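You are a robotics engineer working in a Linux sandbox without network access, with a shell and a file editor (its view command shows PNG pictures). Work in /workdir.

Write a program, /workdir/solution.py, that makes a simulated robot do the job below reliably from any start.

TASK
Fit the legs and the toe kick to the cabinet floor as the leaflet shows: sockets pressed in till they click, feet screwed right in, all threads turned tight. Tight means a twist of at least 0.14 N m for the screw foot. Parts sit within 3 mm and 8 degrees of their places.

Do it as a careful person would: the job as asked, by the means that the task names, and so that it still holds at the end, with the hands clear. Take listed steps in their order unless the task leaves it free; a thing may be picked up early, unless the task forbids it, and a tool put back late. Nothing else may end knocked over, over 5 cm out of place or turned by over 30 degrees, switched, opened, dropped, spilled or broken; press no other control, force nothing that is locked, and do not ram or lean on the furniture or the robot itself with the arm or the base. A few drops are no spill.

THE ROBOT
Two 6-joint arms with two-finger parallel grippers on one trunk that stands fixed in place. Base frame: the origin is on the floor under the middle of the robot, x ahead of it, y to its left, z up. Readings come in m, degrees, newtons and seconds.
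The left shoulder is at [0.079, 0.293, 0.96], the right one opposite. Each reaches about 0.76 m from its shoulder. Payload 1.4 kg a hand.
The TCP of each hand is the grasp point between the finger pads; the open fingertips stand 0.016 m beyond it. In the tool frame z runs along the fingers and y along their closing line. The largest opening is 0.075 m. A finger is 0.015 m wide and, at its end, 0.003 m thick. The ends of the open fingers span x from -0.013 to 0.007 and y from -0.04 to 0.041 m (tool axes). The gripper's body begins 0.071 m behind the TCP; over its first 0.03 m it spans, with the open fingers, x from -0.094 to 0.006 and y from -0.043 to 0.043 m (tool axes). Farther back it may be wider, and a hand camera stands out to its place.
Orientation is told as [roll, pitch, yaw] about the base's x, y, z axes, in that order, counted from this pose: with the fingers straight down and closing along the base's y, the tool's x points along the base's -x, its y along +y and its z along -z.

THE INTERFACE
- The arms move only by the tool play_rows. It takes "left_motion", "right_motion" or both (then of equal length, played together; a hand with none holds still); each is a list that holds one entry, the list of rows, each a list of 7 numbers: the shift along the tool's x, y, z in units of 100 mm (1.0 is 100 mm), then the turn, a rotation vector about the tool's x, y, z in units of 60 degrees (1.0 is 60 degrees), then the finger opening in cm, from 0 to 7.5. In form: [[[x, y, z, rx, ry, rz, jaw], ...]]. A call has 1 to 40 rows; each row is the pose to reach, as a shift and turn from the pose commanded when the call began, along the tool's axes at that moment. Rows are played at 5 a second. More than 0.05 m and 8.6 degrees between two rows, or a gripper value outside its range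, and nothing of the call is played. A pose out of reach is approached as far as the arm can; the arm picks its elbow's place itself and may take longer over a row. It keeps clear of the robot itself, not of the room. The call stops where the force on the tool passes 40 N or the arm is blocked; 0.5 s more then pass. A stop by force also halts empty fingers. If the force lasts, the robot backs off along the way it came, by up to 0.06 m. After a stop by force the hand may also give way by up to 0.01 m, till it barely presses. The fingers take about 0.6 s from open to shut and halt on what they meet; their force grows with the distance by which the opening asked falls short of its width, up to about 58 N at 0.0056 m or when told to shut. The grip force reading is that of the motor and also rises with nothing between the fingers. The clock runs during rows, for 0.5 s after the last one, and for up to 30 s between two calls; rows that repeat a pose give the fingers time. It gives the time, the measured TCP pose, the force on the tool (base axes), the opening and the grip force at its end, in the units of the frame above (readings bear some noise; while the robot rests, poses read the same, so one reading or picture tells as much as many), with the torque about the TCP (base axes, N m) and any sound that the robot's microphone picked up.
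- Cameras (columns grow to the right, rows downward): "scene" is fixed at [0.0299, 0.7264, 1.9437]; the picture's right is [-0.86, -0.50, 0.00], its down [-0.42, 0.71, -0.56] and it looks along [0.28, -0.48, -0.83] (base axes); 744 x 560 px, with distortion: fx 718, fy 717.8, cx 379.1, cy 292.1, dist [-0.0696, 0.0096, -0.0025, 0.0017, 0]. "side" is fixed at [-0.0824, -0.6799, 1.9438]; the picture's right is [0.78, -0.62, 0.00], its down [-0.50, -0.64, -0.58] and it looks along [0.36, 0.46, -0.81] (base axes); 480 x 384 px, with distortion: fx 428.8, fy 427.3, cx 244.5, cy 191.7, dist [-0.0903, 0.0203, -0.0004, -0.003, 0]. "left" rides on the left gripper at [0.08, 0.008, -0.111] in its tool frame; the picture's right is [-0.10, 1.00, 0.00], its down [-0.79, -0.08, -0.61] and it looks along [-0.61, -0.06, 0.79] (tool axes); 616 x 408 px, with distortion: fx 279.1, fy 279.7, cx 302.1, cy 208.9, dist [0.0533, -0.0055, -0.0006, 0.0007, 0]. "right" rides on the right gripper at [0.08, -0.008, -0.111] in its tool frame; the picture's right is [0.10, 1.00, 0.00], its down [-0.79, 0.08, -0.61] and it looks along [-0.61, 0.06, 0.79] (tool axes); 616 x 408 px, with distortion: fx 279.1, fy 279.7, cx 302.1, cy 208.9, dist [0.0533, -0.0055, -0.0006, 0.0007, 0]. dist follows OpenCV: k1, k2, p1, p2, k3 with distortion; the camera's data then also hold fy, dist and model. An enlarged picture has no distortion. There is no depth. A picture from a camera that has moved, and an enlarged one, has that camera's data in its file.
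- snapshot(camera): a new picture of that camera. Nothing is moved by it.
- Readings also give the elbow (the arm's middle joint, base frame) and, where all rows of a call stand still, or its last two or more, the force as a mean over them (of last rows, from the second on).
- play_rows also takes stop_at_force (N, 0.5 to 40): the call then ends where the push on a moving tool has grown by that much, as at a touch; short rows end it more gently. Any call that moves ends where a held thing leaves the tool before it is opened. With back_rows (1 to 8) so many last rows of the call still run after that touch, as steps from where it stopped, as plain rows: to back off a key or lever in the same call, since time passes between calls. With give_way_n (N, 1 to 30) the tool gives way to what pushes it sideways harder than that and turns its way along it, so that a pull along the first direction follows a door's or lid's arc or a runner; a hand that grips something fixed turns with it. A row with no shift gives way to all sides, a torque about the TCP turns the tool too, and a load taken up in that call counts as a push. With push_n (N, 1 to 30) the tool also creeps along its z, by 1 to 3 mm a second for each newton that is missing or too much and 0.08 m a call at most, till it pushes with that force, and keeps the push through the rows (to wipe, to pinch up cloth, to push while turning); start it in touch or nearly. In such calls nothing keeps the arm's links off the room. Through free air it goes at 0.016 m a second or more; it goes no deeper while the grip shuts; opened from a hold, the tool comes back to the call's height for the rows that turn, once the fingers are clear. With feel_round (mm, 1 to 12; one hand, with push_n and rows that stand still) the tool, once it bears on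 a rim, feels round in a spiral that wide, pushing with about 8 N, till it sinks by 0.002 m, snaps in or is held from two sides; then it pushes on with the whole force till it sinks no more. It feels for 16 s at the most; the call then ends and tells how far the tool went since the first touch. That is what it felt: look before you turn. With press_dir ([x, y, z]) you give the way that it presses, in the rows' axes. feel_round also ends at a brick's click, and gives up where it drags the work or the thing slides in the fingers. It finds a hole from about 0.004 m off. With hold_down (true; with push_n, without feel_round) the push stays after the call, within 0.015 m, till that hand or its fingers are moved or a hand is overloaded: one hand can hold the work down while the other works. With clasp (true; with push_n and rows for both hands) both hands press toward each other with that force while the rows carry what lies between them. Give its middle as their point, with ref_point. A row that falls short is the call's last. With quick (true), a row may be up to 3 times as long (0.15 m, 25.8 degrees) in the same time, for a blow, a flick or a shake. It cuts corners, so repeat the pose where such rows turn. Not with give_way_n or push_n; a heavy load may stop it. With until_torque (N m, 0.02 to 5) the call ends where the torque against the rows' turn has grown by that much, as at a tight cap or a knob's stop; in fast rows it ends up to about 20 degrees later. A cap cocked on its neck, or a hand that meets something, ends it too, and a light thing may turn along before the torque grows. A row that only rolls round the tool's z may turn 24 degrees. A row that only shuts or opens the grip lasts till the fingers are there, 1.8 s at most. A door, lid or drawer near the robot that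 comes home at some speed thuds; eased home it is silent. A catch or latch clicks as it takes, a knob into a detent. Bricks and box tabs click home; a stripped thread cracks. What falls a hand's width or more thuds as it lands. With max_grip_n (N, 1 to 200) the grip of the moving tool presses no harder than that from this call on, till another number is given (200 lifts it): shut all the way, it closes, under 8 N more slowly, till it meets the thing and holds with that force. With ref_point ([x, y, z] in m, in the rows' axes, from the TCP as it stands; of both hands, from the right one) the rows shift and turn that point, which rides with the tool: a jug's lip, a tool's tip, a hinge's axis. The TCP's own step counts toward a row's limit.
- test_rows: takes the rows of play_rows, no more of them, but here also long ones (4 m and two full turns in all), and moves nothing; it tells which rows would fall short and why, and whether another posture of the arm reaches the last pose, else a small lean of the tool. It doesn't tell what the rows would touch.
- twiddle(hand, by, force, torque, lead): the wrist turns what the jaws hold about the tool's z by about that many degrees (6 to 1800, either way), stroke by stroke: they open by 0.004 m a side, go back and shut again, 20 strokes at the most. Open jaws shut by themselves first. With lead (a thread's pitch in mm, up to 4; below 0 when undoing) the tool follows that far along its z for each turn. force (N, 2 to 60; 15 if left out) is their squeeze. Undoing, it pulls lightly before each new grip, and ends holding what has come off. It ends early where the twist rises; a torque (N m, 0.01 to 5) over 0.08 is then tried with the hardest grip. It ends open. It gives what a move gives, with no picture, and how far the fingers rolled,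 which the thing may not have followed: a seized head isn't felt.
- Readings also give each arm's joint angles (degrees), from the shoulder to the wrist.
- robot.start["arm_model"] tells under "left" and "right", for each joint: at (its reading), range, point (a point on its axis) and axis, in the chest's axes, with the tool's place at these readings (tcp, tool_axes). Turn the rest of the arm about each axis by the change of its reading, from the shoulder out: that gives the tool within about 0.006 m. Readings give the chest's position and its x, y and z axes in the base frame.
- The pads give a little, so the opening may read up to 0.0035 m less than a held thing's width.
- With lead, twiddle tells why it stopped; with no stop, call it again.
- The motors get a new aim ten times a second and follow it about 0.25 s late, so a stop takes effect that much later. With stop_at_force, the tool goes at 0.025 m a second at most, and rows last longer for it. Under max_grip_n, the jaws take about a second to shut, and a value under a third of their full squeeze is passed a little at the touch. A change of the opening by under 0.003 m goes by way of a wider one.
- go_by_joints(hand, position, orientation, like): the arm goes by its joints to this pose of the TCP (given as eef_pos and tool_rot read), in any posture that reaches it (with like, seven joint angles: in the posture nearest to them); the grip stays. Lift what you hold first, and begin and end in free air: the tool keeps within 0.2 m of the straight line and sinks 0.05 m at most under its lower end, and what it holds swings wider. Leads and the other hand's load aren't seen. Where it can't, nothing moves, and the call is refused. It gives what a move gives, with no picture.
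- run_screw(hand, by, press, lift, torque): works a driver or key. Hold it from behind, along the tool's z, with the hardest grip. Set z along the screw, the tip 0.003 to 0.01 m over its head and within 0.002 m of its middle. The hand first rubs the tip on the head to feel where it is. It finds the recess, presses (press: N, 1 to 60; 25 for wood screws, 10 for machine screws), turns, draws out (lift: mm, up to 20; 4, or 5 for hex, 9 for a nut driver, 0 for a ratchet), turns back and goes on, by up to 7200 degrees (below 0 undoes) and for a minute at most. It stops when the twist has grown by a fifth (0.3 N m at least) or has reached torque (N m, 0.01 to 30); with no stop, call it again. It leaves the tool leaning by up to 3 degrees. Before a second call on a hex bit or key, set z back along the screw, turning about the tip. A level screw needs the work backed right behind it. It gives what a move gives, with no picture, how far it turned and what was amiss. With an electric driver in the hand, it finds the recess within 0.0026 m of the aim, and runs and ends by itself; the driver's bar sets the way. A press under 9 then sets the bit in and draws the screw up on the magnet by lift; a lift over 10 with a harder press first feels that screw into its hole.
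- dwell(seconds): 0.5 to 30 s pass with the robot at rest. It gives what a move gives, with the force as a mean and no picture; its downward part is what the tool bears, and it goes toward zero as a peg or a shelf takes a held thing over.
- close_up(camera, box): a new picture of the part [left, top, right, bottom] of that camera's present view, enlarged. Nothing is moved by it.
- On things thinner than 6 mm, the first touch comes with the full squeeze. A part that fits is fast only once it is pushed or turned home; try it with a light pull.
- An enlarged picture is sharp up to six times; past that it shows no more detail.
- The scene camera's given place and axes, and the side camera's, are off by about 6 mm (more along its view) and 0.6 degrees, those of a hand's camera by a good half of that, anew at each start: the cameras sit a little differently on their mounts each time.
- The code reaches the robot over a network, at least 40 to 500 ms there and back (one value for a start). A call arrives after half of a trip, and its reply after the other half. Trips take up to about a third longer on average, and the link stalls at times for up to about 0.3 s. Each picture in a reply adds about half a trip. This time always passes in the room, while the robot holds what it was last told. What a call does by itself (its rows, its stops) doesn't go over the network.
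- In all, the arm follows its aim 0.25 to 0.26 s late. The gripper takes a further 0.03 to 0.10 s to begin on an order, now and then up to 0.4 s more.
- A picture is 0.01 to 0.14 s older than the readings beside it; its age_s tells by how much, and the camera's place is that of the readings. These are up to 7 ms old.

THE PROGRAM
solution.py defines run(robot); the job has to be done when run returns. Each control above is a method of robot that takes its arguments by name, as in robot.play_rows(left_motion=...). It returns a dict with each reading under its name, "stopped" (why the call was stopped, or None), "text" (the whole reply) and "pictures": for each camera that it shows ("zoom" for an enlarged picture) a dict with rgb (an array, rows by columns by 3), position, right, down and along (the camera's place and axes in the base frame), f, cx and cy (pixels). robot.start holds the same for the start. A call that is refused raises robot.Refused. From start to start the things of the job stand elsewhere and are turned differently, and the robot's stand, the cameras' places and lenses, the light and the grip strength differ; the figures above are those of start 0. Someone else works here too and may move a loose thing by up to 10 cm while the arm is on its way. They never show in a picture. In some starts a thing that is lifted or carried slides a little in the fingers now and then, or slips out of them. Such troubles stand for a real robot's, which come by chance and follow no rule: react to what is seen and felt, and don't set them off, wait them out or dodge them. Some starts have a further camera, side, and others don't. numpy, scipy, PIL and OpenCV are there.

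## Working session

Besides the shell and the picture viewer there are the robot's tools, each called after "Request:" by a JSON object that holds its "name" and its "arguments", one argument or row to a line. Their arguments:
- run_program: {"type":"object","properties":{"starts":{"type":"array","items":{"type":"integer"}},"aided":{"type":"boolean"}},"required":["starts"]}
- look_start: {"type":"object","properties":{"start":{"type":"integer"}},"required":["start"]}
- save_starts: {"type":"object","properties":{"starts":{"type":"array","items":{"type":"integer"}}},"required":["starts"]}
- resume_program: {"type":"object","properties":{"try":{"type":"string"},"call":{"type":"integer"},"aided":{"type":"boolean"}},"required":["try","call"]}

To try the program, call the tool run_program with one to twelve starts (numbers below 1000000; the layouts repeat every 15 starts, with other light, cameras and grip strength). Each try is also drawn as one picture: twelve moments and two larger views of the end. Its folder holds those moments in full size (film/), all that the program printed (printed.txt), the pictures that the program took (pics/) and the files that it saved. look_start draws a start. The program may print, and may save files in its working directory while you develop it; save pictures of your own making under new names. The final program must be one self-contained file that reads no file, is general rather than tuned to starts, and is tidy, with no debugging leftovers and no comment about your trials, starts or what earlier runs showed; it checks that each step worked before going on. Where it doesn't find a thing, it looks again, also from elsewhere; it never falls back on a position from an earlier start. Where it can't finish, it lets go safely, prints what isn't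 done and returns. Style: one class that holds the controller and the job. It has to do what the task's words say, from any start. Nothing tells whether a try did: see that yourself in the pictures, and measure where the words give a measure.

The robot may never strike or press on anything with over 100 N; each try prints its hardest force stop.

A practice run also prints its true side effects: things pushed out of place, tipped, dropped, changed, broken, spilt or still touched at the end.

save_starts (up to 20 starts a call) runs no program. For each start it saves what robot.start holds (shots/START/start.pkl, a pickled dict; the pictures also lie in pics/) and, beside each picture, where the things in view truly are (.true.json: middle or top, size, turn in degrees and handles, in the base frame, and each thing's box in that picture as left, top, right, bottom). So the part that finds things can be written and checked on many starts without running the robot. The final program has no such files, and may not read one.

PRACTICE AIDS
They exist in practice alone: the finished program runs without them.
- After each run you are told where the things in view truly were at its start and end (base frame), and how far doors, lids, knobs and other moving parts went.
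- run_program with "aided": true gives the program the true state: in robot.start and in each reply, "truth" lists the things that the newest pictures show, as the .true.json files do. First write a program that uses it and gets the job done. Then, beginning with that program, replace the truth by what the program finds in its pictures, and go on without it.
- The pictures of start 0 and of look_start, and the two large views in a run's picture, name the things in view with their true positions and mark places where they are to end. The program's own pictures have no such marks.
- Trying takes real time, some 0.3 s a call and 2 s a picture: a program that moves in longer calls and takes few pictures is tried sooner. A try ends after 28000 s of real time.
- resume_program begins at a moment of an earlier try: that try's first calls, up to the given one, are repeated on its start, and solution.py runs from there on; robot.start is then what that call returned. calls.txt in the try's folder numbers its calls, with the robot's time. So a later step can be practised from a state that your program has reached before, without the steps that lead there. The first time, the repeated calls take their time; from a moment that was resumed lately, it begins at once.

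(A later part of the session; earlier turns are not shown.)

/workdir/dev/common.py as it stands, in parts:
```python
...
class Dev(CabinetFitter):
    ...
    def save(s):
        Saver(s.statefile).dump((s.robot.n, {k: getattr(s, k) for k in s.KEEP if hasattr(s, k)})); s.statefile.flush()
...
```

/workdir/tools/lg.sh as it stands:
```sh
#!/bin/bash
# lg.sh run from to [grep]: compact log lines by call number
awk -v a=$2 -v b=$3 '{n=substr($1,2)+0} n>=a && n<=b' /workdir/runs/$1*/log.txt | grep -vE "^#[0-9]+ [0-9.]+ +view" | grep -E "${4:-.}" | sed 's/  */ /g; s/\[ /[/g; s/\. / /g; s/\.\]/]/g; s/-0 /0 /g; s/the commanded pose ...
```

```bash
cd /workdir; W=220 tools/lg.sh 022_start74 0 100000 | head -120; ls runs/022_start74 runs/022_start74/film | head -40
```

```text
#1 3.5 l travel<park 14 tcp [77.2 512.5 251.8] off [-1.5 -2.1 1.2 -0.3 0 0 ] F [0.7 0.4 0.5] T [-0.03 0.02 0.01] gap 75.0 0.0
#2 4.2 l renew_order<clear_view 0 tcp [77.6 514 252 ] off [-1.1 -0.6 1.4 0 0.1 -0.1] F [0.5 0.8 -0.5] T [-0.01 0.01 -0.01] gap 75.0 0.0
#3 7.0 r travel<park 11 tcp [161.8 -491.2 250.9] off [0.8 -1.4 0.4 0.1 0.3 0.3] F [1.9 -0.5 1.4] T [0.01 0.08 -0.03] gap 75.0 0.0
#4 7.8 r renew_order<clear_view 0 tcp [160.9 -490 250.8] off [-0.1 -0.2 0.3 0 0.2 0.2] F [0.6 -1.1 0.5] T [-0.02 0.03 -0.02] gap 75.0 0.1
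#9 10.2 l travel<park 5 tcp [-303.2 621.8 251.2] off [0.2 2.3 0.6 -0.2 0 0.3] F [0.3 0.4 -0.5] T [-0.01 0.02 -0.01] gap 75.0 0.0
#10 11.1 l renew_order<clear_view 0 tcp [-303.1 621.1 251.4] off [0.3 1.6 0.8 -0.1 0 0.2] F [-0.2 0.6 0.6] T [0.03 0 -0.03] gap 75.0 0.1
#11 11.8 r renew_order<clear_view 0 tcp [-291.9 -360.6 250.7] off [-0.1 -0.2 0.2 0 0.2 0.2] F [1 0.4 0.8] T [0.01 0.03 0.01] gap 75.0 0.1
#13 11.8 TROUBLE in prepare RuntimeError("the leaflet wasn't found") ['prepare:2263', 'find_leaflet:1419']
#14 15.7 l travel<park 5 tcp [-385 642.4 250.7] off [0.9 -0.5 0.1 -0.1 0 -0.1] F [0.3 -0.2 0.1] T [-0.02 -0.02 0.01] gap 75.0 0.2
#15 16.5 l renew_order<clear_view 0 tcp [-384.8 642.3 250.7] off [1.1 -0.6 0.1 -0.1 0 -0.1] F [0.1 -0.3 -0.2] T [0.02 0.01 0 ] gap 75.0 0.1
#16 17.3 r renew_order<clear_view 0 tcp [-292 -360.5 250.6] off [-0.2 -0.1 0.1 0 0.2 0.2] F [0.1 -0.1 1.2] T [0.01 0.04 -0.02] gap 75.0 0.1
#18 17.3 TROUBLE in prepare RuntimeError("the leaflet wasn't found") ['prepare:2263', 'find_leaflet:1419']
#19 20.3 l renew_order<clear_view 0 tcp [-384.9 642.4 250.8] off [1 -0.5 0.2 -0.1 0 -0.1] F [0.6 -0.6 -0.2] T [0.01 -0.01 0 ] gap 75.0 0.0
#20 21.1 r renew_order<clear_view 0 tcp [-292 -360.5 250.6] off [-0.2 -0.1 0.1 0 0.2 0.2] F [0.4 -0.8 0.6] T [0.03 0.03 0.01] gap 75.0 0.1
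#23 27.9 l travel<calibrate 20 tcp [-129.9 137.2 201.5] off [0.1 -1.3 1.5 -0.4 -0.2 0.1] F [3.7 -4 1.4] T [0 0.01 -0.05] gap 75.0 0.0
#25 31.2 l travel<calibrate 11 tcp [-114 170.2 172.2] off [0.7 2.8 2.2 0.2 -0.4 0.4] F [-1.4 3.6 -1 ] T [0.01 0 0.04] gap 75.0 0.1
#27 33.8 l travel<calibrate 8 tcp [-53.9 145.9 187.2] off [-1 0.4 -2.8 0.4 0.2 -0.3] F [-1.5 1.3 0.6] T [0.07 0.04 -0.05] gap 75.0 0.1
#29 36.2 l travel<calibrate 7 tcp [-109 117.4 166 ] off [0.5 0.8 -4 0.4 0.5 -0.1] F [0.2 -1.7 0.5] T [0.01 0.04 -0.04] gap 75.0 0.1
#31 38.6 l travel<calibrate 7 tcp [-169 102.8 191.3] off [1.8 0 1.3 -0.1 0 -0.1] F [-3.5 10.6 -3.4] T [-0.1 0.01 -0.03] gap 75.0 0.0
#33 41.1 l travel<calibrate 8 tcp [-179.5 146.4 167.8] off [-0.9 -2.1 -2.2 0.1 -0.1 -0.3] F [0.7 -1.7 0.4] T [-0.01 -0.04 -0.02] gap 75.0 0.0
#35 44.0 l travel<calibrate 10 tcp [-145.8 151.2 153.1] off [0.1 0.9 3.1 -0.2 0.1 0.3] F [-0.3 0.4 0.9] T [0 0.02 0.01] gap 75.0 0.0
#37 46.1 l travel<calibrate 6 tcp [-127 162.8 215.2] off [-0.4 -1.5 -4.8 0.4 0.1 0.4] F [-5.8 6.8 -4.1] T [-0.05 -0.07 0.07] gap 75.0 0.0
#39 48.5 l travel<calibrate 7 tcp [-165.5 90.4 219.7] off [0.8 1 -0.3 -0.1 0.4 -0.1] F [0.5 -1.6 1.8] T [0.01 0.02 -0.02] gap 75.0 0.0
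#41 51.7 l travel<calibrate 11 tcp [-134 190.8 198.6] off [-1.7 -1.1 -1.4 0.2 0 0 ] F [-2 1 0] T [0 -0.01 0.02] gap 75.0 0.0
#43 55.1 l travel<calibrate 13 tcp [-193.3 154.3 198.4] off [1.3 0.3 -1.6 0.1 0.1 0.1] F [5.9 -9.7 3.4] T [0.03 0.1 -0.06] gap 75.0 0.1
#45 57.7 l travel<calibrate 9 tcp [-98.3 102.3 152 ] off [-2.5 0.3 2 0.2 -0.1 0.1] F [-4.3 8.2 -2 ] T [-0.03 0 -0.06] gap 75.0 0.0
#46 57.7 CALIB left 6 zeros [-0.05 0.33 0.19 -2.38 2.06 -0.33] offset [-9.72 5.85 1.9 ] stand [18.2 132.9 -1 0.4 0 -0.3] mount [-0.6 4.9 -0.4 0 -0.1 0 ]
#47 63.8 l travel<park 26 tcp [-370.3 791.7 251.4] off [0.5 1.3 0.3 0 0.4 -0.1] F [0.3 1.7 1.6] T [-0.04 0.02 0.03] gap 75.0 0.1
#48 67.2 r travel<calibrate 14 tcp [-54.8 -23.4 202.1] off [0.2 0.5 2.1 0.3 -0.4 -0.1] F [-1.4 -0.2 -0.4] T [0.05 0.02 0 ] gap 75.0 0.0
#50 70.2 r travel<calibrate 11 tcp [-38.3 31.6 172.8] off [-0.8 -1.6 2.8 0.2 -0.1 0.3] F [-0.2 -0.6 1 ] T [-0.04 0.02 0.03] gap 75.0 0.0
#52 72.7 r travel<calibrate 8 tcp [-128.8 14.9 188.4] off [0.4 0.1 -1.6 0 0.4 -0.4] F [1.2 2.7 0 ] T [0.01 0.03 -0.02] gap 75.0 0.0
#54 75.0 r travel<calibrate 7 tcp [-145.9 -63.7 169 ] off [0.9 0 -1 -0.2 0.5 -0.2] F [-0.3 0.7 0.9] T [-0.01 0.02 -0.03] gap 75.0 0.1
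#56 77.3 r travel<calibrate 7 tcp [-78.2 -104.6 189.8] off [-0.8 -0.1 -0.2 0 -0.3 -0.3] F [-0.8 0.5 0 ] T [-0.02 -0.01 -0.01] gap 75.0 0.0
#58 79.8 r travel<calibrate 8 tcp [0 -50.6 170 ] off [1.3 -0.6 0 0.5 -0.5 -0.3] F [-1.4 -1.3 0 ] T [0.04 -0.03 -0.03] gap 75.0 0.0
#60 82.5 r travel<calibrate 10 tcp [-24.2 -18.2 148.6] off [0.8 -1.6 -1.4 -0.3 0.3 0 ] F [0.9 0.6 -0.3] T [-0.04 0 0.04] gap 75.0 0.0
#62 84.5 r travel<calibrate 6 tcp [-99.5 -16 218.2] off [-0.6 -1.2 -1.8 0.2 0.4 0.3] F [1.2 -0.4 0.8] T [0.02 -0.02 0.02] gap 75.0 0.1
#64 86.8 r travel<calibrate 7 tcp [-132.3 -122.2 219.2] off [-1.7 1.6 -0.8 -0.3 0.2 0 ] F [0.6 0.6 0.9] T [-0.02 0.04 -0.02] gap 75.0 0.0
#66 90.0 r travel<calibrate 11 tcp [-76.1 22.2 202 ] off [0.6 -0.5 2 0.4 -0.2 0.1] F [-1.9 -0.6 -0.3] T [0.04 -0.02 -0.01] gap 75.0 0.1
#68 93.8 r travel<calibrate 13 tcp [-30.1 -74.8 199.6] off [-0.8 -0.3 -0.4 -0.4 0.1 -0.2] F [-0.7 0.7 -0.8] T [-0.02 -0.04 -0.03] gap 75.0 0.1
#70 96.4 r travel<calibrate 9 tcp [-110.2 -47.2 149.7] off [-0.1 0.6 -0.3 0 0.3 0.1] F [1.1 0 0.2] T [-0.01 0.03 -0.03] gap 75.0 0.0
#71 96.4 CALIB right 0 zeros [0 0 0 0 0 0] offset [0 0 0] stand [0 0 0 0 0 0] mount [0 0 0 0 0 0]
#72 97.5 l renew_order<survey 0 tcp [-370.6 791.4 251.3] off [0.1 0.9 0.2 -0.1 0.3 0 ] F [1 0.7 -0.7] T [-0.04 -0.01 -0.01] gap 75.0 0.0
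#73 100.9 r travel<park 14 tcp [-290.4 -360.6 249.1] off [1.4 -0.2 -1.4 0.2 0.1 0.1] F [0.3 -1.1 -0.8] T [0.02 0 0.01] gap 75.0 0.1
#74 101.7 r renew_order<survey 0 tcp [-290.8 -360.8 249.2] off [1 -0.4 -1.3 0.1 0 0 ] F [1.2 0.2 0.6] T [-0.01 -0.02 -0.03] gap 75.0 0.1
#83 140.4 l travel<look_over 22 tcp [-20 217.8 251 ] off [-1.1 1.6 1 -0.1 0.1 0 ] F [2 -1.3 0.9] T [0.01 -0.02 0.11] gap 75.0 0.1
#85 168.4 l travel<look_over 4 tcp [-7.9 241.9 247.8] off [-2.4 -3.1 -2.2 0.1 0.3 -0.5] F [1 -2.2 0.3] T [-0.01 0.03 0.04] gap 75.0 0.1
#87 198.0 l travel<look_over 9 tcp [-180.2 490.9 248.8] off [2.4 -1.9 -1.2 0.6 -0.3 0.1] F [0.7 -1.3 0.1] T [0.03 0 -0.03] gap 75.0 0.0
#89 214.9 l travel<park 16 tcp [-371.1 789.2 250.9] off [-0.3 -1.2 -0.2 -0.2 0.2 0.1] F [0.8 0.4 -0.7] T [-0.01 0.01 0 ] gap 75.0 0.0
#90 217.6 r travel<look_over 10 tcp [33.2 -371.1 254.1] off [-1.8 -1.3 4.1 -0.2 -0.5 -0.1] F [-2.6 0.7 -1.8] T [-0.04 -0.03 0.06] gap 75.0 0.0
#92 228.2 r travel<park 10 tcp [-291.8 -361.9 251.3] off [0 -1.5 0.8 0.2 0.2 0.3] F [0.5 -0.7 0.8] T [0.01 0.03 0.01] gap 75.0 0.0
#93 232.0 l travel<look_over 16 tcp [-2.3 494.7 220.6] off [0.1 0.5 0.6 -0.1 -0.2 0.2] F [-4.8 1.1 -2 ] T [-0.04 -0.04 0 ] gap 75.0 0.0
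#95 248.5 l travel<look_over 8 tcp [-178.7 315.6 248.6] off [2.5 -0.3 -1.4 0 0 0.3] F [3.4 -3.3 2.1] T [-0.07 -0.04 0.02] gap 75.0 0.1
#97 261.3 l travel<park 21 tcp [-370.1 790.2 251 ] off [0.7 -0.2 -0.1 -0.4 0.4 -0.3] F [0.6 0.1 0.8] T [-0.07 0.01 -0.02] gap 75.0 0.2
#98 264.3 r travel<look_over 12 tcp [72.5 -286.5 252.6] off [0.3 -0.1 2.6 -0.1 -0.5 -0.5] F [-1.3 -0.8 -0.1] T [0.01 -0.02 -0.02] gap 75.0 0.2
#100 275.1 r travel<park 12 tcp [-291.5 -360.2 252.3] off [0.3 0.2 1.8 0.1 0 0.2] F [1.2 -1.4 0.4] T [0.01 -0.04 0 ] gap 75.0 0.0
#101 280.3 l travel<look_over 23 tcp [-49.2 167.2 252.7] off [0.2 0.3 2.7 -0.1 0.2 -0.2] F [-2.3 2.8 -0.7] T [-0.04 0.01 -0.06] gap 75.0 0.0
#103 308.7 l travel<look_over 7 tcp [22.9 342.9 246.4] off [-1.4 -2.3 -3.6 0.1 -0.1 -0.4] F [1.5 -1 1.1] T [0.01 -0.04 0 ] gap 75.0 0.1
#105 328.6 l travel<look_over 8 tcp [-88.8 147.8 247.9] off [1.6 0.9 -2.1 0.2 0.4 0.3] F [1 -1.6 0.7] T [0.01 0.02 -0.02] gap 75.0 0.1
#107 359.2 l travel<look_over 10 tcp [-64.6 476.6 218.1] off [-1 -0.6 -1.9 0.4 -0.1 -0.1] F [4.9 -2.4 0.2] T [0.02 0.04 0.03] gap 75.0 0.1
#109 375.8 l travel<park 16 tcp [-371.1 790.6 252.6] off [-0.3 0.2 1.5 -0.1 0.3 -0.4] F [0.1 1.1 1.1] T [-0.03 0.05 -0.03] gap 75.0 0.1
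#110 378.4 r travel<look_over 10 tcp [43.2 -345.5 251.2] off [-2.2 0.4 1.2 0.1 0.1 -0.2] F [-1.8 0.1 0.2] T [-0.01 0.02 -0.01] gap 75.0 0.1
#112 386.9 r travel<park 10 tcp [-291 -361.3 249.8] off [0.8 -0.9 -0.7 -0.1 -0.2 0.2] F [1.8 -1.4 0.6] T [-0.07 0.01 -0.03] gap 75.0 0.0
#113 393.2 l travel<look_over 28 tcp [-242.2 33.4 252.6] off [1.2 1.8 2.6 -0.3 0.2 0 ] F [-0.5 0.2 0 ] T [0.01 0 -0.02] gap 75.0 0.0
#115 414.5 l travel<look_over 5 tcp [-185.6 114.5 247.1] off [-3 -1.5 -2.9 0.6 0.3 -0.9] F [0.4 -3 1.2] T [-0.01 -0.01 -0.05] gap 75.0 0.1
#117 440.5 l travel<look_over 6 tcp [-243.1 61.8 252 ] off [2.7 2.7 2 -0.3 -0.4 0.6] F [-0.6 2.6 -1.2] T [-0.01 0.01 0.04] gap 75.0 0.1
#119 465.6 l travel<park 27 tcp [-370.1 792.2 249.3] off [0.7 1.7 -1.8 0 0.2 -0.1] F [0.3 1.1 0.3] T [0.03 0.04 0.01] gap 75.0 0.0
#120 467.6 r travel<look_over 7 tcp [-80.1 -396.5 251.9] off [-0.9 -2.5 1.9 -0.3 -0.5 -0.3] F [-2.6 1.5 -2.1] T [-0.05 -0.04 -0.01] gap 75.0 0.1
#122 477.6 r travel<park 7 tcp [-291.5 -360.5 250 ] off [0.3 -0.1 -0.5 0.2 0.2 0.3] F [2.6 -2.2 2.3] T [-0.01 0.03 -0.07] gap 75.0 0.0
#123 482.0 l travel<look_over 19 tcp [-145.2 359.8 219.5] off [-0.3 0.1 -0.5 -0.5 -0.1 0.2] F [-1.1 1 0.2] T [-0.06 -0.01 -0.02] gap 75.0 0.1
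#125 489.9 l travel<look_over 9 tcp [-207.4 80.7 248.9] off [0.4 5.2 -1.2 0 0.4 0 ] F [0.1 2 -0.4] T [0 0.01 -0.02] gap 75.0 0.0
#127 507.9 l travel<look_over 4 tcp [-215.4 98 251 ] off [1.9 2.6 1 -0.2 -0.3 0 ] F [-0.4 3.7 -1.1] T [0 -0.01 0 ] gap 75.0 0.0
#129 528.6 l travel<look_over 14 tcp [63.7 501 247.9] off [2.5 -1.8 -2.1 0.1 0.4 -0.4] F [-4.8 1.2 -3.6] T [-0.01 -0.05 -0.02] gap 75.0 0.1
#131 536.1 l travel<look_over 8 tcp [59.8 458.7 252.2] off [1.3 3.2 2.2 0 -0.5 0.7] F [-0.4 1.1 -0.4] T [-0.02 0.07 -0.01] gap 75.0 0.2
#133 554.3 l travel<look_over 10 tcp [-135.5 156.7 248.5] off [0.8 -0.6 -1.5 0 0.3 -0.1] F [0.9 -1.2 0.7] T [0 0.03 -0.03] gap 75.0 0.2
#136 554.3 fit1 best_of<see_kick KICK v[65, 66] moved [-3.1 2.9 -0.1 0.1 -0.3 0.2] at [201.1 72.7 5.9 0.1 -0.3 -6.6] score 0.42 n 466
#136 554.3 fit2 best_of<see_kick KICK v[65, 66] moved [-3.1 3 -0.1 0.1 -0.3 0.2] at [201.1 72.8 5.9 0.2 -0.3 -6.6] score 0.42 n 466
#136 554.3 SURVEY [('toe kick', 204, 70, 56, 0), ('holder', 24, -73, 23, 1), ('holder', 28, 310, 11, 0), ('socket', -162, -419, 22, 0), ('foot', -76, -444, 32, 0), ('socket', -146, 484, 23, 0), ('socket', -115, 566, 23, 
#136 554.3 STEP 4 x socket real 1604 cpu 476
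#137 584.7 l travel<go_over 14 tcp [-121.7 569.8 83.3] off [-0.5 -0.1 -1.2 0 0.6 0.2] F [0.2 0.3 0.2] T [0.06 -0.04 -0.03] gap 58.0 0.1
#138 584.7 fit3 refit<look_closely SOCKET v[67] moved [1.2 0.5 -1.1 0.1 0 -0.4] at [-113.8 566.2 0.2 0.3 -0.1 55.1] score 0.80 n 176
#139 586.0 l travel<go_over 2 tcp [-120.7 570.4 83.1] off [-0.7 0 -0.3 0.1 0.3 0.2] F [0.6 -0.4 -0.3] T [0.04 0.02 0.04] gap 58.0 0.1
#139 586.0 GRASP left socket [-114 566 22] pitch 25 joints [4 12 145 6 14 37]
#140 586.9 l move<close_on 2 tcp [-118.9 570.8 70.9] off [1 0.4 1 0.2 0 -0.1] F [0.4 0.9 1.1] T [0.03 0.04 -0.01] gap 58.0 0.1
#141 588.5 l move<close_on 5 tcp [-119 570.4 38.7] off [0.9 0.1 0.3 0.1 -0.4 -0.1] F [-0.4 0 0.7] T [0.03 0 0.01] gap 58.0 0.0
#142 590.0 l set_gap<close_on 1 tcp [-119.7 570.2 38 ] off [0.2 -0.2 -0.4 0 -0.3 -0.2] F [0.6 0.5 2.7] T [0.06 0.09 0.01] gap 39.5 58.3
#143 591.6 l move<fetch 5 load [-116.3 566.5 40.7] off [-2.1 0.1 -4.9 0 0.1 -0.3] F [0.6 -0.7 -1.1] T [0.02 -0.03 0.03] gap 39.5 58.1
#144 591.6 fit4 regard_load<fetch SOCKET v[68] moved [-0.6 0.5 0.5 -0.1 -0.5 -0.1] at [-116.6 566.9 40.9 0.1 -0.1 54.9] score 0.72 n 148
#145 595.9 l travel<take_aim 17 load [-76.4 121.7 41 ] off [-1.4 1.7 -2 0.1 0.1 0.2] F [-6.3 8 0.2] T [-0.01 0.02 -0.07] gap 39.5 58.4
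#146 595.9 fit5 regard_load<take_aim SOCKET v[69] moved [-0.1 0.4 0.2 0.6 0.2 0.1] at [-76.2 121.8 41 0.7 0.4 0.2] score 0.82 n 148
#146 595.9 fit6 take_aim<deliver LEG_HOLES v[69] moved [-1.9 -0.2 0 0 0 0 ] at [-76.9 119.8 0 0 0 0 ] score 0.77 n 16
#147 597.7 l tap<feel_in 4 load [-74.7 120.8 26 ] off [2 1 4 -0.1 -0.2 0.2] F [3.4 -6 0.6] T [0.08 0.04 0.08] gap 39.5 57.9
#148 598.9 l tap<feel_in 3 load [-77.4 121.8 15 ] off [9.2 -13.4 25.3 -3.1 -2.1 -0.2] F [-2.4 3.6 4.1] T [-0.02 0.05 -0.05] gap 39.5 57.8
#148 598.9 tap tap [-0.5 1.9 -3 ]
#149 600.1 l bear<push_home 3 load [-77.7 122.2 13.2] off [15.2 -23.3 37.3 -5.6 -3.7 -0.3] F [0 -1.4 9 ] T [-0.02 0.02 -0.06] gap 39.5 57.9
#150 601.3 l bear<push_home 3 load [-78 123.4 11.3] off [28.5 -42.2 60.3 -9.6 -6.4 -0.4] F [-1.2 1.2 14.5] T [0 0.03 0.01] gap 39.5 58.0
#151 602.5 l bear<push_home 3 load [-78.2 124.7 6.4] off [39.2 -57.4 74.3 -12.9 -8.3 -0.6] F [-0.1 -1 18.1] T [-0.25 -0.21 0.05] gap 39.5 58.6 !! None {'heard': 'snap'}
#151 602.5 RESULT push_home True
#151 602.5 RESULT feel_in True
#152 603.9 l release<leave_on_leg 3 load [-76.8 121.6 9.5] off [0.6 -3.4 3.1 -0.4 0.1 0 ] F [-6.7 8.7 1 ] T [-0.19 -0.27 0.14] gap 39.5 57.9
#153 605.3 l set_gap<release 1 tcp [-76.6 127.4 47 ] off [0.6 -3.5 3.5 -0.4 0 0 ] F [0.9 -0.5 0 ] T [0.03 0.01 -0.01] gap 59.7 0.0
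#154 606.7 l move<release 4 tcp [-78.4 129.3 71.1] off [-1.3 -1.6 -6.4 0.3 0.5 0 ] F [0.1 -2 -0.8] T [0 -0.04 0.05] gap 59.7 0.0
#155 606.7 fit7 leave_on_leg<deliver SOCKET v[70] moved [1.8 -4.2 1.3 0.6 0.3 -0.1] at [-76.4 120.5 10.3 0.6 0.3 -0.1] score 0.81 n 166
#155 606.7 STEP 3 x socket real 1674 cpu 477
#156 613.3 l travel<park 27 tcp [-370.1 792 251.5] off [0.6 1.5 0.4 0.3 -0.2 -0.5] F [0.3 2.1 0.5] T [0 -0.04 -0.02] gap 59.7 0.1
#157 615.7 r travel<go_over 9 tcp [-170 -418.8 85.5] off [-0.9 -1.5 2.3 -0.1 0.2 -0.5] F [0.2 -0.2 1 ] T [-0.01 0.01 -0.01] gap 58.0 0.0
#158 615.7 fit8 refit<look_closely SOCKET v[71] moved [-4.9 -2 -2.3 -0.1 -0.1 9.5] at [-166.5 -420.8 -2.2 -0.2 -0.1 88.9] score 0.51 n 175
#159 615.7 fit9 refit<look_closely SOCKET v[72] moved [17.1 -6.1 2.4 0 -0.1 -1.3] at [-144.6 -424.9 2.5 -0.1 -0.1 78.2] score 0.38 n 165
#160 617.6 r travel<go_over 4 tcp [-173.3 -421.2 81.5] off [0.9 -0.7 0.6 -0.1 -0.1 0 ] F [-0.3 5.1 0.3] T [-0.1 0.01 -0.07] gap 58.0 0.0
#160 617.6 GRASP right socket [-167 -421 20] pitch 25 joints [-53 23 129 12 -19 -49]
#161 618.7 r move<close_on 2 tcp [-174.4 -420.7 69.1] off [-0.2 -0.1 1.7 0 0.1 0.1] F [1 -0.6 1.8] T [0.07 0.08 0.01] gap 58.0 0.0
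#162 620.3 r move<close_on 5 tcp [-174.9 -421.1 36 ] off [-0.7 -0.5 0.1 0 0.1 0.1] F [-0.3 -0.1 1.9] T [0 0.02 0 ] gap 58.0 0.0
#163 621.5 r set_gap<close_on 1 tcp [-174.9 -420.4 35 ] off [-0.7 0.2 -0.9 0.1 0.1 0.1] F [-0.3 0.9 1.7] T [0 0.01 -0.02] gap 0.0 44.4
#164 622.7 r set_gap<close_on 1 tcp [-175.3 -420.9 35.1] off [-1.1 -0.3 -0.8 0.1 0.1 0 ] F [0.4 -1.3 0 ] T [0.04 0.02 -0.01] gap 58.0 0.1
#165 623.7 r move<close_on 2 tcp [-175.1 -419.8 35.1] off [-0.9 0.8 -3.8 0.1 0.2 0 ] F [0.6 0 -1.2] T [-0.04 0 0.04] gap 58.0 0.1
#166 624.5 r settle<close_on 1 tcp [-175.1 -419.1 37.6] off [-0.9 1.5 -1.3 0.2 0.2 0 ] F [-0.9 0.6 -1.8] T [0.01 -0.04 0 ] gap 58.0 0.1
#167 625.5 r settle<close_on 1 tcp [-174.1 -422 40.9] off [0.1 -1.4 2 0 0 -0.2] F [2.6 -3.6 -2.9] T [0.1 0.06 0.03] gap 58.0 0.1
#168 626.7 r set_gap<close_on 1 tcp [-173.7 -420.9 40.1] off [0.5 -0.3 1.2 -0.1 -0.1 0.1] F [-0.9 0.3 0.3] T [-0.04 0.01 0.02] gap 0.0 39.7
#169 627.9 r set_gap<close_on 1 tcp [-173.9 -420.9 40.3] off [0.3 -0.3 1.4 -0.1 0 0 ] F [1.2 -1.1 -1.3] T [-0.01 0.01 -0.01] gap 57.2 0.2
#169 627.9 TROUBLE in next_step RuntimeError("the fingers didn't close on the socket") ['next_step:2394', 'next_step:2301', 'advance:1772', 'fetch:1650', 'close_on:2410', 'close_on:1695']
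#170 628.6 r let_go<work 1 tcp [-173.7 -420.1 40.2] off [0.2 0.8 -0.1 0.1 0 0 ] F [0.4 0.3 0.4] T [-0.04 0 0.04] gap 57.2 0.1
runs/022_start74:
calls.txt
film
film.png
fits.pkl
log.txt
pics
printed.txt
solution.py
start.pkl
states.pkl
views.pkl

runs/022_start74/film:
00_0s.png
01_34s.png
02_58s.png
03_96s.png
04_198s.png
05_309s.png
06_414s.png
07_613s.png
08_805s.png
09_1152s.png
10_1349s.png
11_1550s.png
```

```bash
cd /workdir; ls runs/022_start74/pics | head -30; sed -n 1,60p src/n_kick.py >/dev/null; grep -n "def prepare" -A32 src/n_kick.py
```

```text
000_left.json
000_left.png
000_right.json
000_right.png
000_scene.json
000_scene.png
000_side.json
000_side.png
006_scene.json
006_scene.png
007_side.json
007_side.png
008_zoom.json
008_zoom.png
009_zoom.json
009_zoom.png
013_zoom.json
013_zoom.png
014_zoom.json
014_zoom.png
019_zoom.json
019_zoom.png
020_zoom.json
020_zoom.png
024_zoom.json
024_zoom.png
025_zoom.json
025_zoom.png
028_left.json
028_left.png
224:    def prepare(self):
225-        """Finds the floor and the leaflet, and learns the arms' errors."""
226-        if not self.framed:
227-            self.clear_view((0.42, 0, 0))
228-            self.find_floor()
229-        self.clear_view((0, 0, 0))
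230-        if "leaflet" not in self.fixtures:
231-            self.find_leaflet()
232-        for arm in self.arms:
233-            if len(arm.sightings) < 5:
234-                self.calibrate(arm)
235-        self.ready = True
236-
237-    def let_go(self, arm):
238-        """After a setback: sets down what the hand still holds, or just opens it, and rises clear."""
239-        if self.holds(arm) and not hasattr(arm.load, "troubled"):
240-            arm.load.troubled, kind = True, arm.load.kind
241-            height = 60 * MM if kind.large else kind.entry + HOVER
242-            self.move(arm, shift(z=max(height - self.load_pose(arm)[2, 3], 5 * MM)) @ self.pose(arm), 0.3)
243-            if kind.large:
244-                self.put_kick(arm)
245-            else:
246-                self.set_down(arm, self.prospects(kind, True, False, (), ()))
247-        arm.load = None
248-        if self.pose(arm)[2, 3] < 0.17:
249-            arm.trail = np.zeros(6)
250-            self.play(arm, arm.joints[None])
251-            self.set_gap(arm, arm.gap or self.width(arm) + SPARE)
252-            self.follow(arm, self.rows_along(arm, way_up(arm, arm.aim, 0.18 - self.pose(arm)[2, 3], 0), 0.5))
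253-
254-    def still_to_do(self):
255-        steps = [f"{len(self.open_legs(name))} x {name}" for name in LEG_PARTS if self.open_legs(name)]
256-        steps += [f"{len(LEGS) - len(self.tight)} x screwing a foot tight"] * (len(self.tight) < len(LEGS))
```

```bash
cd /workdir; python3 -c "
from PIL import Image
ims=[Image.open('runs/022_start74/pics/'+n).convert('RGB') for n in ('006_scene.png','007_side.png','008_zoom.png','009_zoom.png')]
W=Image.new('RGB',(1500,1130))
W.paste(ims[0],(0,0));W.paste(ims[1],(750,0));W.paste(ims[2],(0,565));W.paste(ims[3],(750,565))
W.save('/tmp/a.png');print([i.size for i in ims])"
```

```text
[(744, 560), (480, 384), (744, 564), (480, 384)]
```

View /tmp/a.png

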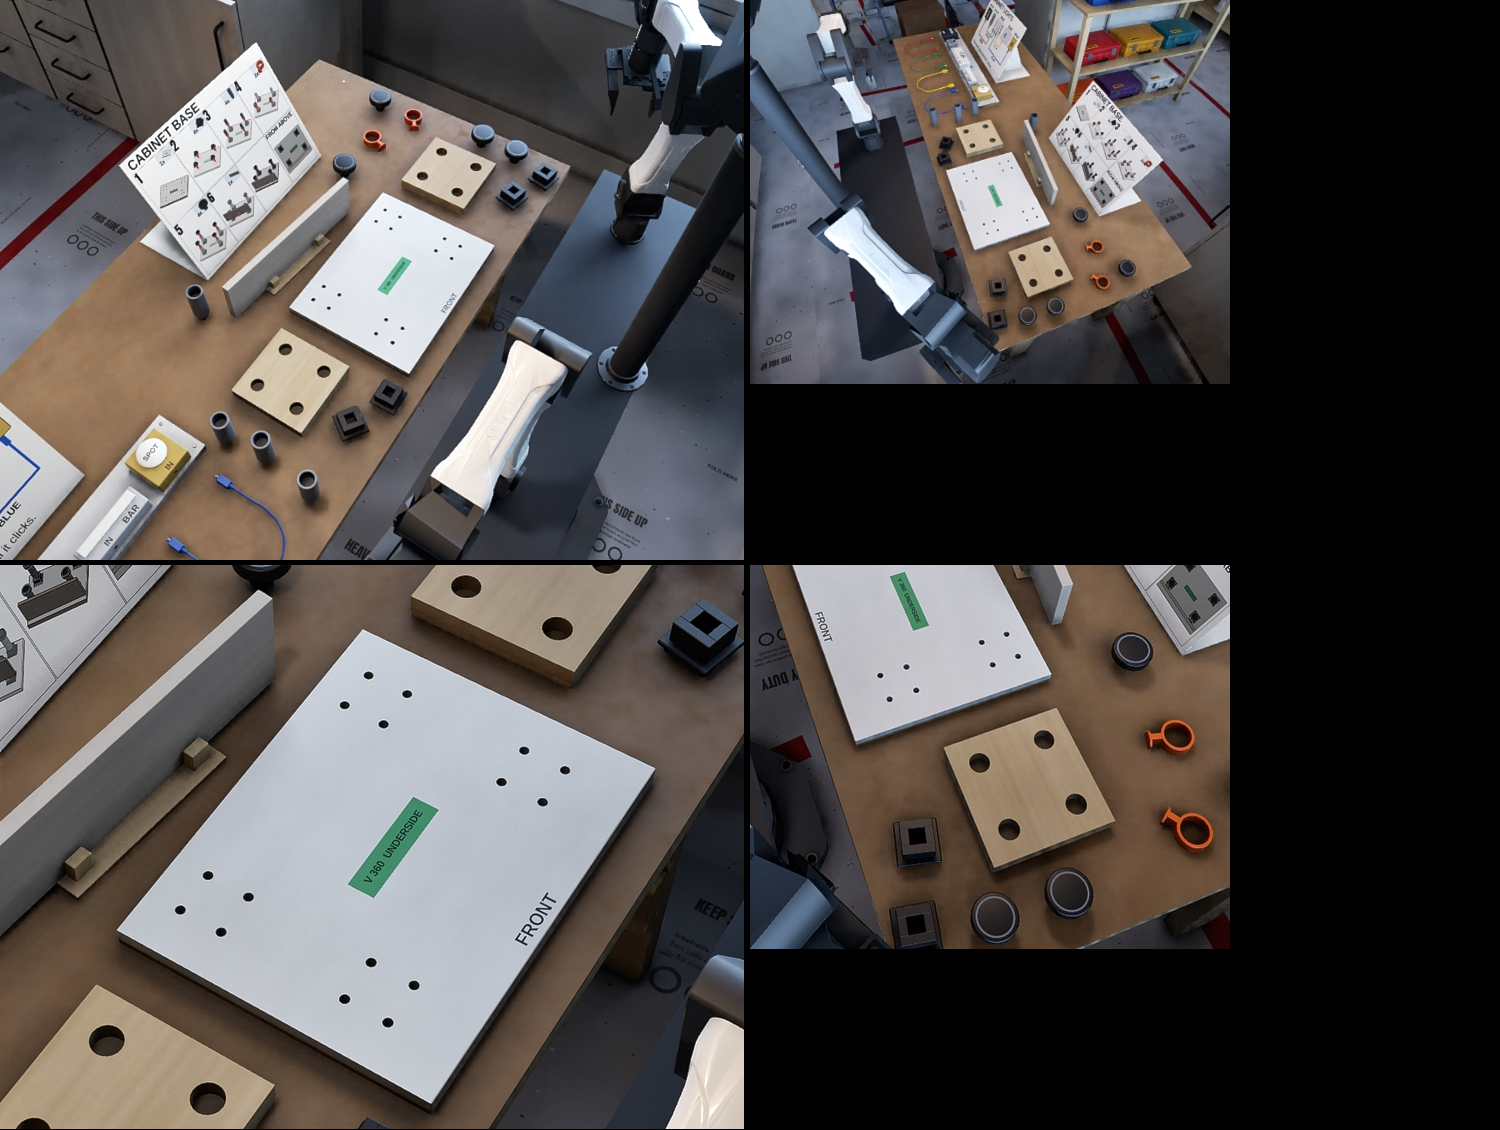

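```bash
cd /workdir; cat src/m_job.py
```

```text
    # ------------------------------------------------------------------------------------------------ the legs

    def advance(self, name):
        """Brings one part of a kind to its leg, or does what has to come before that."""
        legs = LEGS[self.open_legs(name)]
        strays = [thing for thing in self.loose if thing.kind.name in LEG_PARTS
                  and np.linalg.norm(legs - middle_of(thing)[:2], axis=1).min() < 70 * MM]
        parts = strays[:1] or self.things(name)
        if not parts:
            self.doubts = []
            raise RuntimeError(f"no {name} is to be seen")
        fitting = parts[0].kind.name == name
        grasp = self.plan(parts, fitting) or self.make_way(parts, legs, fitting)
        arm = grasp and self.fetch(grasp)
        if arm:
            self.deliver(arm, grasp.prospects)

    def nip_for(self, parts, without=(), only_far=True):
        """The best way to draw one of some parts nearer, or None; as a rule only of those that no hand can grasp."""
        if only_far:
            parts = [part for part in parts if np.isinf(grasp_table(self.arms, part.kind, part.pose, self.bodies(part, *without)).min())]
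        nips_found = [best_nip(self.arms, part, self.bodies(part, *without)) for part in parts]
        return min(filter(None, nips_found), key=lambda nip: nip.cost, default=None)

    def make_way(self, parts, legs, fitting):
        """Where none of some parts can be brought to its place: draws one nearer, or stands the toe kick elsewhere, or
        gives the grasp with which to take another part out of the way."""
        places = np.vstack([[middle_of(part) for part in parts], np.c_[legs, [FLOOR_TOP] * len(legs)]])
        others = [thing for thing in self.loose if thing.kind.name != "holder" and all(thing is not part for part in parts)
                  and apart(thing.pose, KICK_READY) > 20 * MM]
        others = sorted(others, key=lambda thing: distances(places, [(thing.kind.shape, thing.pose)], 0.3).min())[:4]
        nip = self.nip_for(parts)
        options = [(nip.cost, None)] if nip else []
        for group in [[other] for other in others] + [others] * (len(others) > 1):
            way = self.plan(parts, fitting, group) or self.nip_for(parts, group)
            options += [(way.cost + 50 * len(group) ** 2 * (len(group) > 1) + STAGING * (1 + 2 * other.kind.large), other)
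                        for other in group if way]
        for _, other in sorted(options, key=lambda option: option[0]):
            if other is None:
                return self.draw_nearer(nip)
            if other.kind.large:
                return self.stand_kick(other)
            grasp = self.plan([other], False, reserved=[(middle_of(part), 0.17) for part in parts])
            if grasp:
                return grasp
        nip = self.nip_for(parts, only_far=False)
        if nip:
            return self.draw_nearer(nip)
        for part in parts:
            self.doubts.append(middle_of(part))
            self.forget(part)
        raise RuntimeError(f"no {parts[0].kind.name} can be brought to its place")

    def deliver(self, arm, prospects):
        """Fits the part in the hand where it can go straight to a leg; else sets it down."""
        kind = arm.load.kind
        for _ in range(2):
            cost, goal = self.best_place(arm, prospects.goals, prospects.goal_costs, kind.entry - kind.seat + HOVER)
            cost += blindness(inverse(arm.load.grip))
            if np.isinf(cost) or cost > self.best_place(arm, prospects.rests, prospects.rest_costs, RISE)[0] + 4:
                break
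            leg = int(np.linalg.norm(LEGS - goal[:2, 3], axis=1).argmin())
            entry = self.take_aim(arm, leg, shift(z=kind.entry - kind.seat) @ goal)
            if entry is not None and self.feel_in(arm, entry):
                return self.leave_on_leg(arm, leg)
            self.move(arm, shift(z=kind.entry + HOVER - self.load_pose(arm)[2, 3]) @ true_pose(arm, arm.aim), 0.4)
        self.set_down(arm, prospects)

    def take_aim(self, arm, leg, entry):
        """Brings a part over its leg and sees both in one picture. Gives the pose in which it should enter, or None
        if it has slid in the fingers so far that the hand can't bring it there."""
        kind = arm.load.kind
        support = self.fitted.get(({"tube": "socket", "clip": "tube", "foot": "tube"}.get(kind.name), leg))
        shape, pose = (support.kind.shape, support.pose) if support else (LEG_HOLES, shift(*LEGS[leg]))
        self.travel(arm, self.load_joints(arm, shift(z=HOVER) @ entry))
        view = self.regard_load(arm, carry(pose, shape.corners))
        spread = np.r_[np.array([2.5, 2.5, 0.2]) * MM, np.array([1, 1, 0] if kind.entry > 0.1 else [0.1, 0.1, 0.5]) * DEG + 1e-4]
        fit = fit_shape([view], shape, pose, spread, [(kind.shape, self.load_pose(arm)), *self.screens(support)])
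        if fit and fit.score < FOUND:
            self.forget(support)
            raise RuntimeError("the leg isn't where it was seen")
        if fit:
            entry = shift(*(carry(fit.pose, [(0, 0, kind.entry - pose[2, 3])])[0] - entry[:3, 3])[:2]) @ entry
        cost = pose_costs(arm, (shift(z=kind.seat - kind.entry) @ entry @ inverse(arm.load.grip))[None], arm.load.width,
                          self.bodies(), kind.entry - kind.seat, 25 * DEG)
        self.trim(arm)
        return entry if np.isfinite(cost[0]) else None

    def tap(self, arm, pose, force):
        """Lowers the load onto a pose and bears on it lightly. Tells where it got to from there."""
        path = np.array([self.load_joints(arm, shift(z=height * MM) @ pose) for height in (10, 10, 7, 4, 1.5, -2, -5)])
        stopped = self.play(arm, path[:4])
        self.trim(arm, 0.6)
        stopped = stopped or self.play(arm, path[4:] + np.outer((0, 0.5, 1), self.leaning(arm, -UP * force, pose[:3, 3])))
        if not self.holds(arm) or (stopped and "reach" not in stopped):
            raise RuntimeError(f"the {arm.load.kind.name} was stopped over its leg: {stopped}")
        return self.load_pose(arm)[:3, 3] - pose[:3, 3]

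    def feel_in(self, arm, entry):
        """Taps wherever the opening most likely is, until the part sinks in and goes home. Tells whether it did.

        A foot sinks in so little that the height of the rim is felt first, by a tap well beside the opening.
        """
        kind, sight = arm.load.kind, entry[:3, 3] - self.camera_pose(arm.name)[:3, 3]
        doubt = (np.eye(2) + 0.7 * np.outer(sight[:2], sight[:2]) / sight[2] ** 2) * MM ** 2
        offsets = np.moveaxis(np.mgrid[-32:33, -32:33], 0, -1) * 0.25 * MM
        squares = (offsets @ np.linalg.inv(doubt) * offsets).sum(-1)
        belief, heights, drift = np.exp(-squares / 2) + 0.03 * np.exp(-squares / 12), [], np.zeros(2)
        for number in range(15):
            aim = offsets.reshape(-1, 2)[ndimage.gaussian_filter(belief, 3.2).argmax()]
            rim = np.clip(np.median(heights) + 1 * MM, -2 * MM, 4 * MM) if heights else 0.0
            known = np.median([-0.7 * MM, *heights])
            if kind.name == "foot":
                aim = aim if number else 5.5 * MM * unit(self.pose(arm)[:2, 1])
                known = np.median(heights) if number else -2.5 * MM
            reached = self.tap(arm, shift(*aim - drift, rim) @ entry, 5 if kind.name == "socket" else 3) + (*aim - drift, rim)
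            if reached[2] < known - kind.dip and (kind.name == "foot" or self.push_home(arm, shift(*reached[:2]) @ entry)):
                return True
            heights.append(reached[2])
            drift = np.clip(drift + 0.4 * (reached[:2] - aim), -3 * MM, 3 * MM)
            belief *= 1 - 0.9 / (1 + np.exp((np.linalg.norm(offsets - reached[:2], axis=-1) - 1 * MM) / (0.2 * MM)))
        return False

    def push_home(self, arm, entry):
        """Presses a socket in until it clicks, or slides another part down as far as it goes. Tells whether it got there."""
        kind = arm.load.kind
        if kind.name == "socket":
            self.clicked = False
            for force in (8, 14, 19, 24, 29, 33):
                stopped = self.bear(arm, shift(z=-6 * MM) @ entry, force)
                if self.clicked or stopped or (force > 12 and self.load_pose(arm)[2, 3] > kind.entry - 2 * MM):
                    break
            return self.clicked or self.load_pose(arm)[2, 3] < kind.seat + 1 * MM
        seat = shift(z=kind.seat - kind.entry) @ entry
        if kind.name == "clip":
            seat = level(*(self.fitted["tube", int(np.linalg.norm(LEGS - seat[:2, 3], axis=1).argmin())].pose[:2, 3] + seat[:2, 3]) / 2, kind.seat)
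        for force, turn in ((3, 0), (4, 4), (4, -4), (6, 8), (6, -8), (9, 0)):
            height = np.inf
            while self.load_pose(arm)[2, 3] < height - 3 * MM:
                height = self.load_pose(arm)[2, 3]
                share = (kind.entry - max(height - (6 if turn else 12) * MM, kind.seat - 2 * MM)) / (kind.entry - kind.seat)
                self.bear(arm, blend(entry, seat, share) @ spin(2, turn * DEG), force)
                if self.load_pose(arm)[2, 3] < kind.seat + 2.5 * MM:
                    return True
        return False

    def leave_on_leg(self, arm, leg):
        """Lets go of a part on its leg, a clip with its tab turned exactly to the front, and checks how it sits."""
        kind = arm.load.kind
        for _ in range(3 * (kind.name == "clip")):
            self.play(arm, arm.joints[None])
            self.regard_load(arm)
            here = self.load_pose(arm)
            if abs(heading(here)) < 0.8 * DEG:
                break
            self.play(arm, self.load_joints(arm, here @ spin(2, -heading(here)))[None])
        part = SimpleNamespace(kind=kind, pose=level(*self.load_pose(arm)[:2, 3], kind.seat, heading(self.load_pose(arm))))
        self.release(arm, kind.entry - kind.seat + HOVER)
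        view = self.photo(arm.name, carry(part.pose, kind.shape.corners), 0.3)
        fit = fit_shape([view], kind.shape, part.pose, np.r_[np.array([1.5, 1.5, 3]) * MM, np.array([1, 1, 3]) * DEG], self.screens())
        if not fit or fit.score < FOUND:
            raise RuntimeError(f"the {kind.name} isn't seen on its leg")
        part.pose = fit.pose
        self.note_on_leg(part, leg, 5 * MM)

    def screw_arc(self, foot):
        """The arm that can turn a foot farthest in one stroke, its grasp, the middle and the angle of the stroke, and
        the turn at which the hand comes and goes."""
        kind, choices = foot.kind, []
        for arm, pitch in itertools.product(self.arms, np.arange(0, 56, 5) * DEG):
            grasp = grasp_poses(kind.grip * UP, 0, pitch, BACKS[0] * np.sin(pitch))
            base = carry(arm.stand, [arm.links.base])[0]
            yaws = np.arctan2(*(foot.pose[:2, 3] - base[:2])[::-1]) + np.arange(115, -116, -5) * DEG
            poses = rigid(about(2, yaws), (*foot.pose[:2, 3], FOOT_HOME)) @ grasp
            turning, leaving = (np.isfinite(pose_costs(arm, poses, OPEN, self.bodies(foot), height - FOOT_HOME, margin=(6 * MM, room)))
                                for height, room in ((kind.seat, 5 * DEG), (OVER_FOOT, 2 * DEG)))
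            for run in ndimage.find_objects(ndimage.label(turning)[0]):
                stroke, middle = min(np.ptp(yaws[run]), np.pi), yaws[run].mean()
                merit = stroke * (1 - 0.6 * pitch) - 2 * (len(arm.sightings) < 5)
                if stroke > 17 * DEG and leaving[run].any():
                    choices.append(SimpleNamespace(arm=arm, grasp=grasp, middle=middle, stroke=stroke, merit=merit,
                                                   door=min(middle - yaws[run][leaving[run]], key=abs)))
        if not choices:
            raise RuntimeError("no hand can turn the foot")
        return max(choices, key=lambda choice: choice.merit)

    def arc_joints(self, arc, turns, heights):
        """Joint angles for the hand at a foot, turned clockwise from the middle of its stroke, with the foot at some heights."""
        places = np.r_[arc.axis, 0] + np.multiply.outer(heights, UP)
        return joints_for(arc.arm, rigid(about(2, arc.middle - np.asarray(turns)), places) @ arc.grasp)[0]

    def screw(self, leg):
        """Screws a foot in with a light grip by as much as the pictures show to be left, then tightens it with a hard one."""
        foot = self.fitted["foot", leg]
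        arc = self.screw_arc(foot)
        arm, arc.axis, arc.arm.gap, tight, stalled = arc.arm, foot.pose[:2, 3], OPEN, False, False
        self.travel(arm, self.arc_joints(arc, arc.door, OVER_FOOT))
        for _ in range(10):
            height = self.see_foot(arm, foot)
            if not hasattr(foot, "home"):
                foot.home = np.clip(height - foot.kind.seat, -3 * MM, 3 * MM) + FOOT_HOME
            left = (height - foot.home) / THREAD_PITCH * 2 * np.pi
            if tight and height < foot.home + 2.5 * MM:
                return self.tight.add(leg)
            arc.axis = (foot.pose[:2, 3] + LEGS[leg]) / 2
            self.trim(arm)
            self.follow(arm, self.arc_joints(arc, arc.door, height + np.array([20, 8, 0]) * MM))
            self.trim(arm, 0.5)
            if left > 50 * DEG and not tight and not stalled:
                height, stalled = self.spin_foot(arc, height, left)
            else:
                tight, stalled = self.tighten(arc, height), False
                foot.home -= 0.6 * MM * (not tight)
            self.follow(arm, self.arc_joints(arc, arc.door, np.linspace(height, OVER_FOOT, 4)))
        raise RuntimeError("the foot doesn't come right in and tight")

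    def see_foot(self, arm, foot):
        """Measures a foot on its tube, and tells the height of its lower end."""
        view = self.photo(arm.name, carry(foot.pose, FOOT.corners), 0.5)
        spread = np.r_[np.array([3, 3, 3]) * MM, 1.5 * DEG, 1.5 * DEG, 1e-4]
        fits = [fit_shape([view], FOOT, level(*foot.pose[:2, 3], z), spread, self.screens(foot), 2)
                for z in np.linspace(FOOT_HOME, foot.kind.seat, 3)]
        fit = best_of(fits)
        if not fit or fit.score < FOUND:
            self.forget(foot)
            raise RuntimeError("the foot isn't seen on its tube")
        foot.pose = level(*carry(fit.pose, [foot.kind.grip * UP])[0, :2], fit.pose[2, 3])
        return fit.pose[2, 3]

    def swing(self, arc, start, end, heights):
        """Turns the hand about the foot's axis."""
        count = 2 + int(abs(end - start) / (14 * DEG))
        self.follow(arc.arm, self.arc_joints(arc, np.linspace(start, end, count), np.linspace(*heights, count)), quick=True)

    def grip_foot(self, arm, force):
        self.set_gap(arm, 0, max_grip_n=force)
        if abs(self.width(arm) - KINDS["foot"].width) > 5 * MM:
            raise RuntimeError("the fingers didn't close on the foot")

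    def open_hand(self, arm):
        self.play(arm, arm.joints[None])
        self.set_gap(arm, OPEN)

    def spin_foot(self, arc, height, angle):
        """Turns a foot in by an angle, stroke by stroke, with a grip that slips at the stop. Tells how high it
        should be then, and whether it has met the stop."""
        strokes = int(np.ceil(angle / arc.stroke))
        arm, half, now = arc.arm, angle / strokes / 2, arc.door
        for _ in range(strokes):
            self.swing(arc, now, -half, (height, height))
            self.grip_foot(arm, 14)
            lower = height - THREAD_PITCH * half / np.pi
            self.swing(arc, -half, half, (height - 1 * MM, lower - 1 * MM))
            now, height, stalled = half, lower, self.reading[f"{arm.name}_torque"][2] > 0.2
            self.open_hand(arm)
            if stalled:
                break
        self.swing(arc, now, arc.door, (height, height))
        return height, stalled

    def tighten(self, arc, height):
        """Twists a foot with the hardest grip, a little farther each time. Tells whether it stood the twist."""
        arm, tight = arc.arm, False
        turns = np.arange(-1, 1, 3 * DEG / min(arc.stroke / 2, 35 * DEG)) * min(arc.stroke / 2, 35 * DEG)
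        self.swing(arc, arc.door, turns[0], (height, height))
        self.grip_foot(arm, 200)
        for turn in turns[1:]:
            self.follow(arm, self.arc_joints(arc, [turn], height - 1 * MM))
            tight = self.reading[f"{arm.name}_torque"][2] > TIGHT
            if tight:
                break
        self.open_hand(arm)
        self.swing(arc, turn, arc.door, (height, height))
        return tight
```

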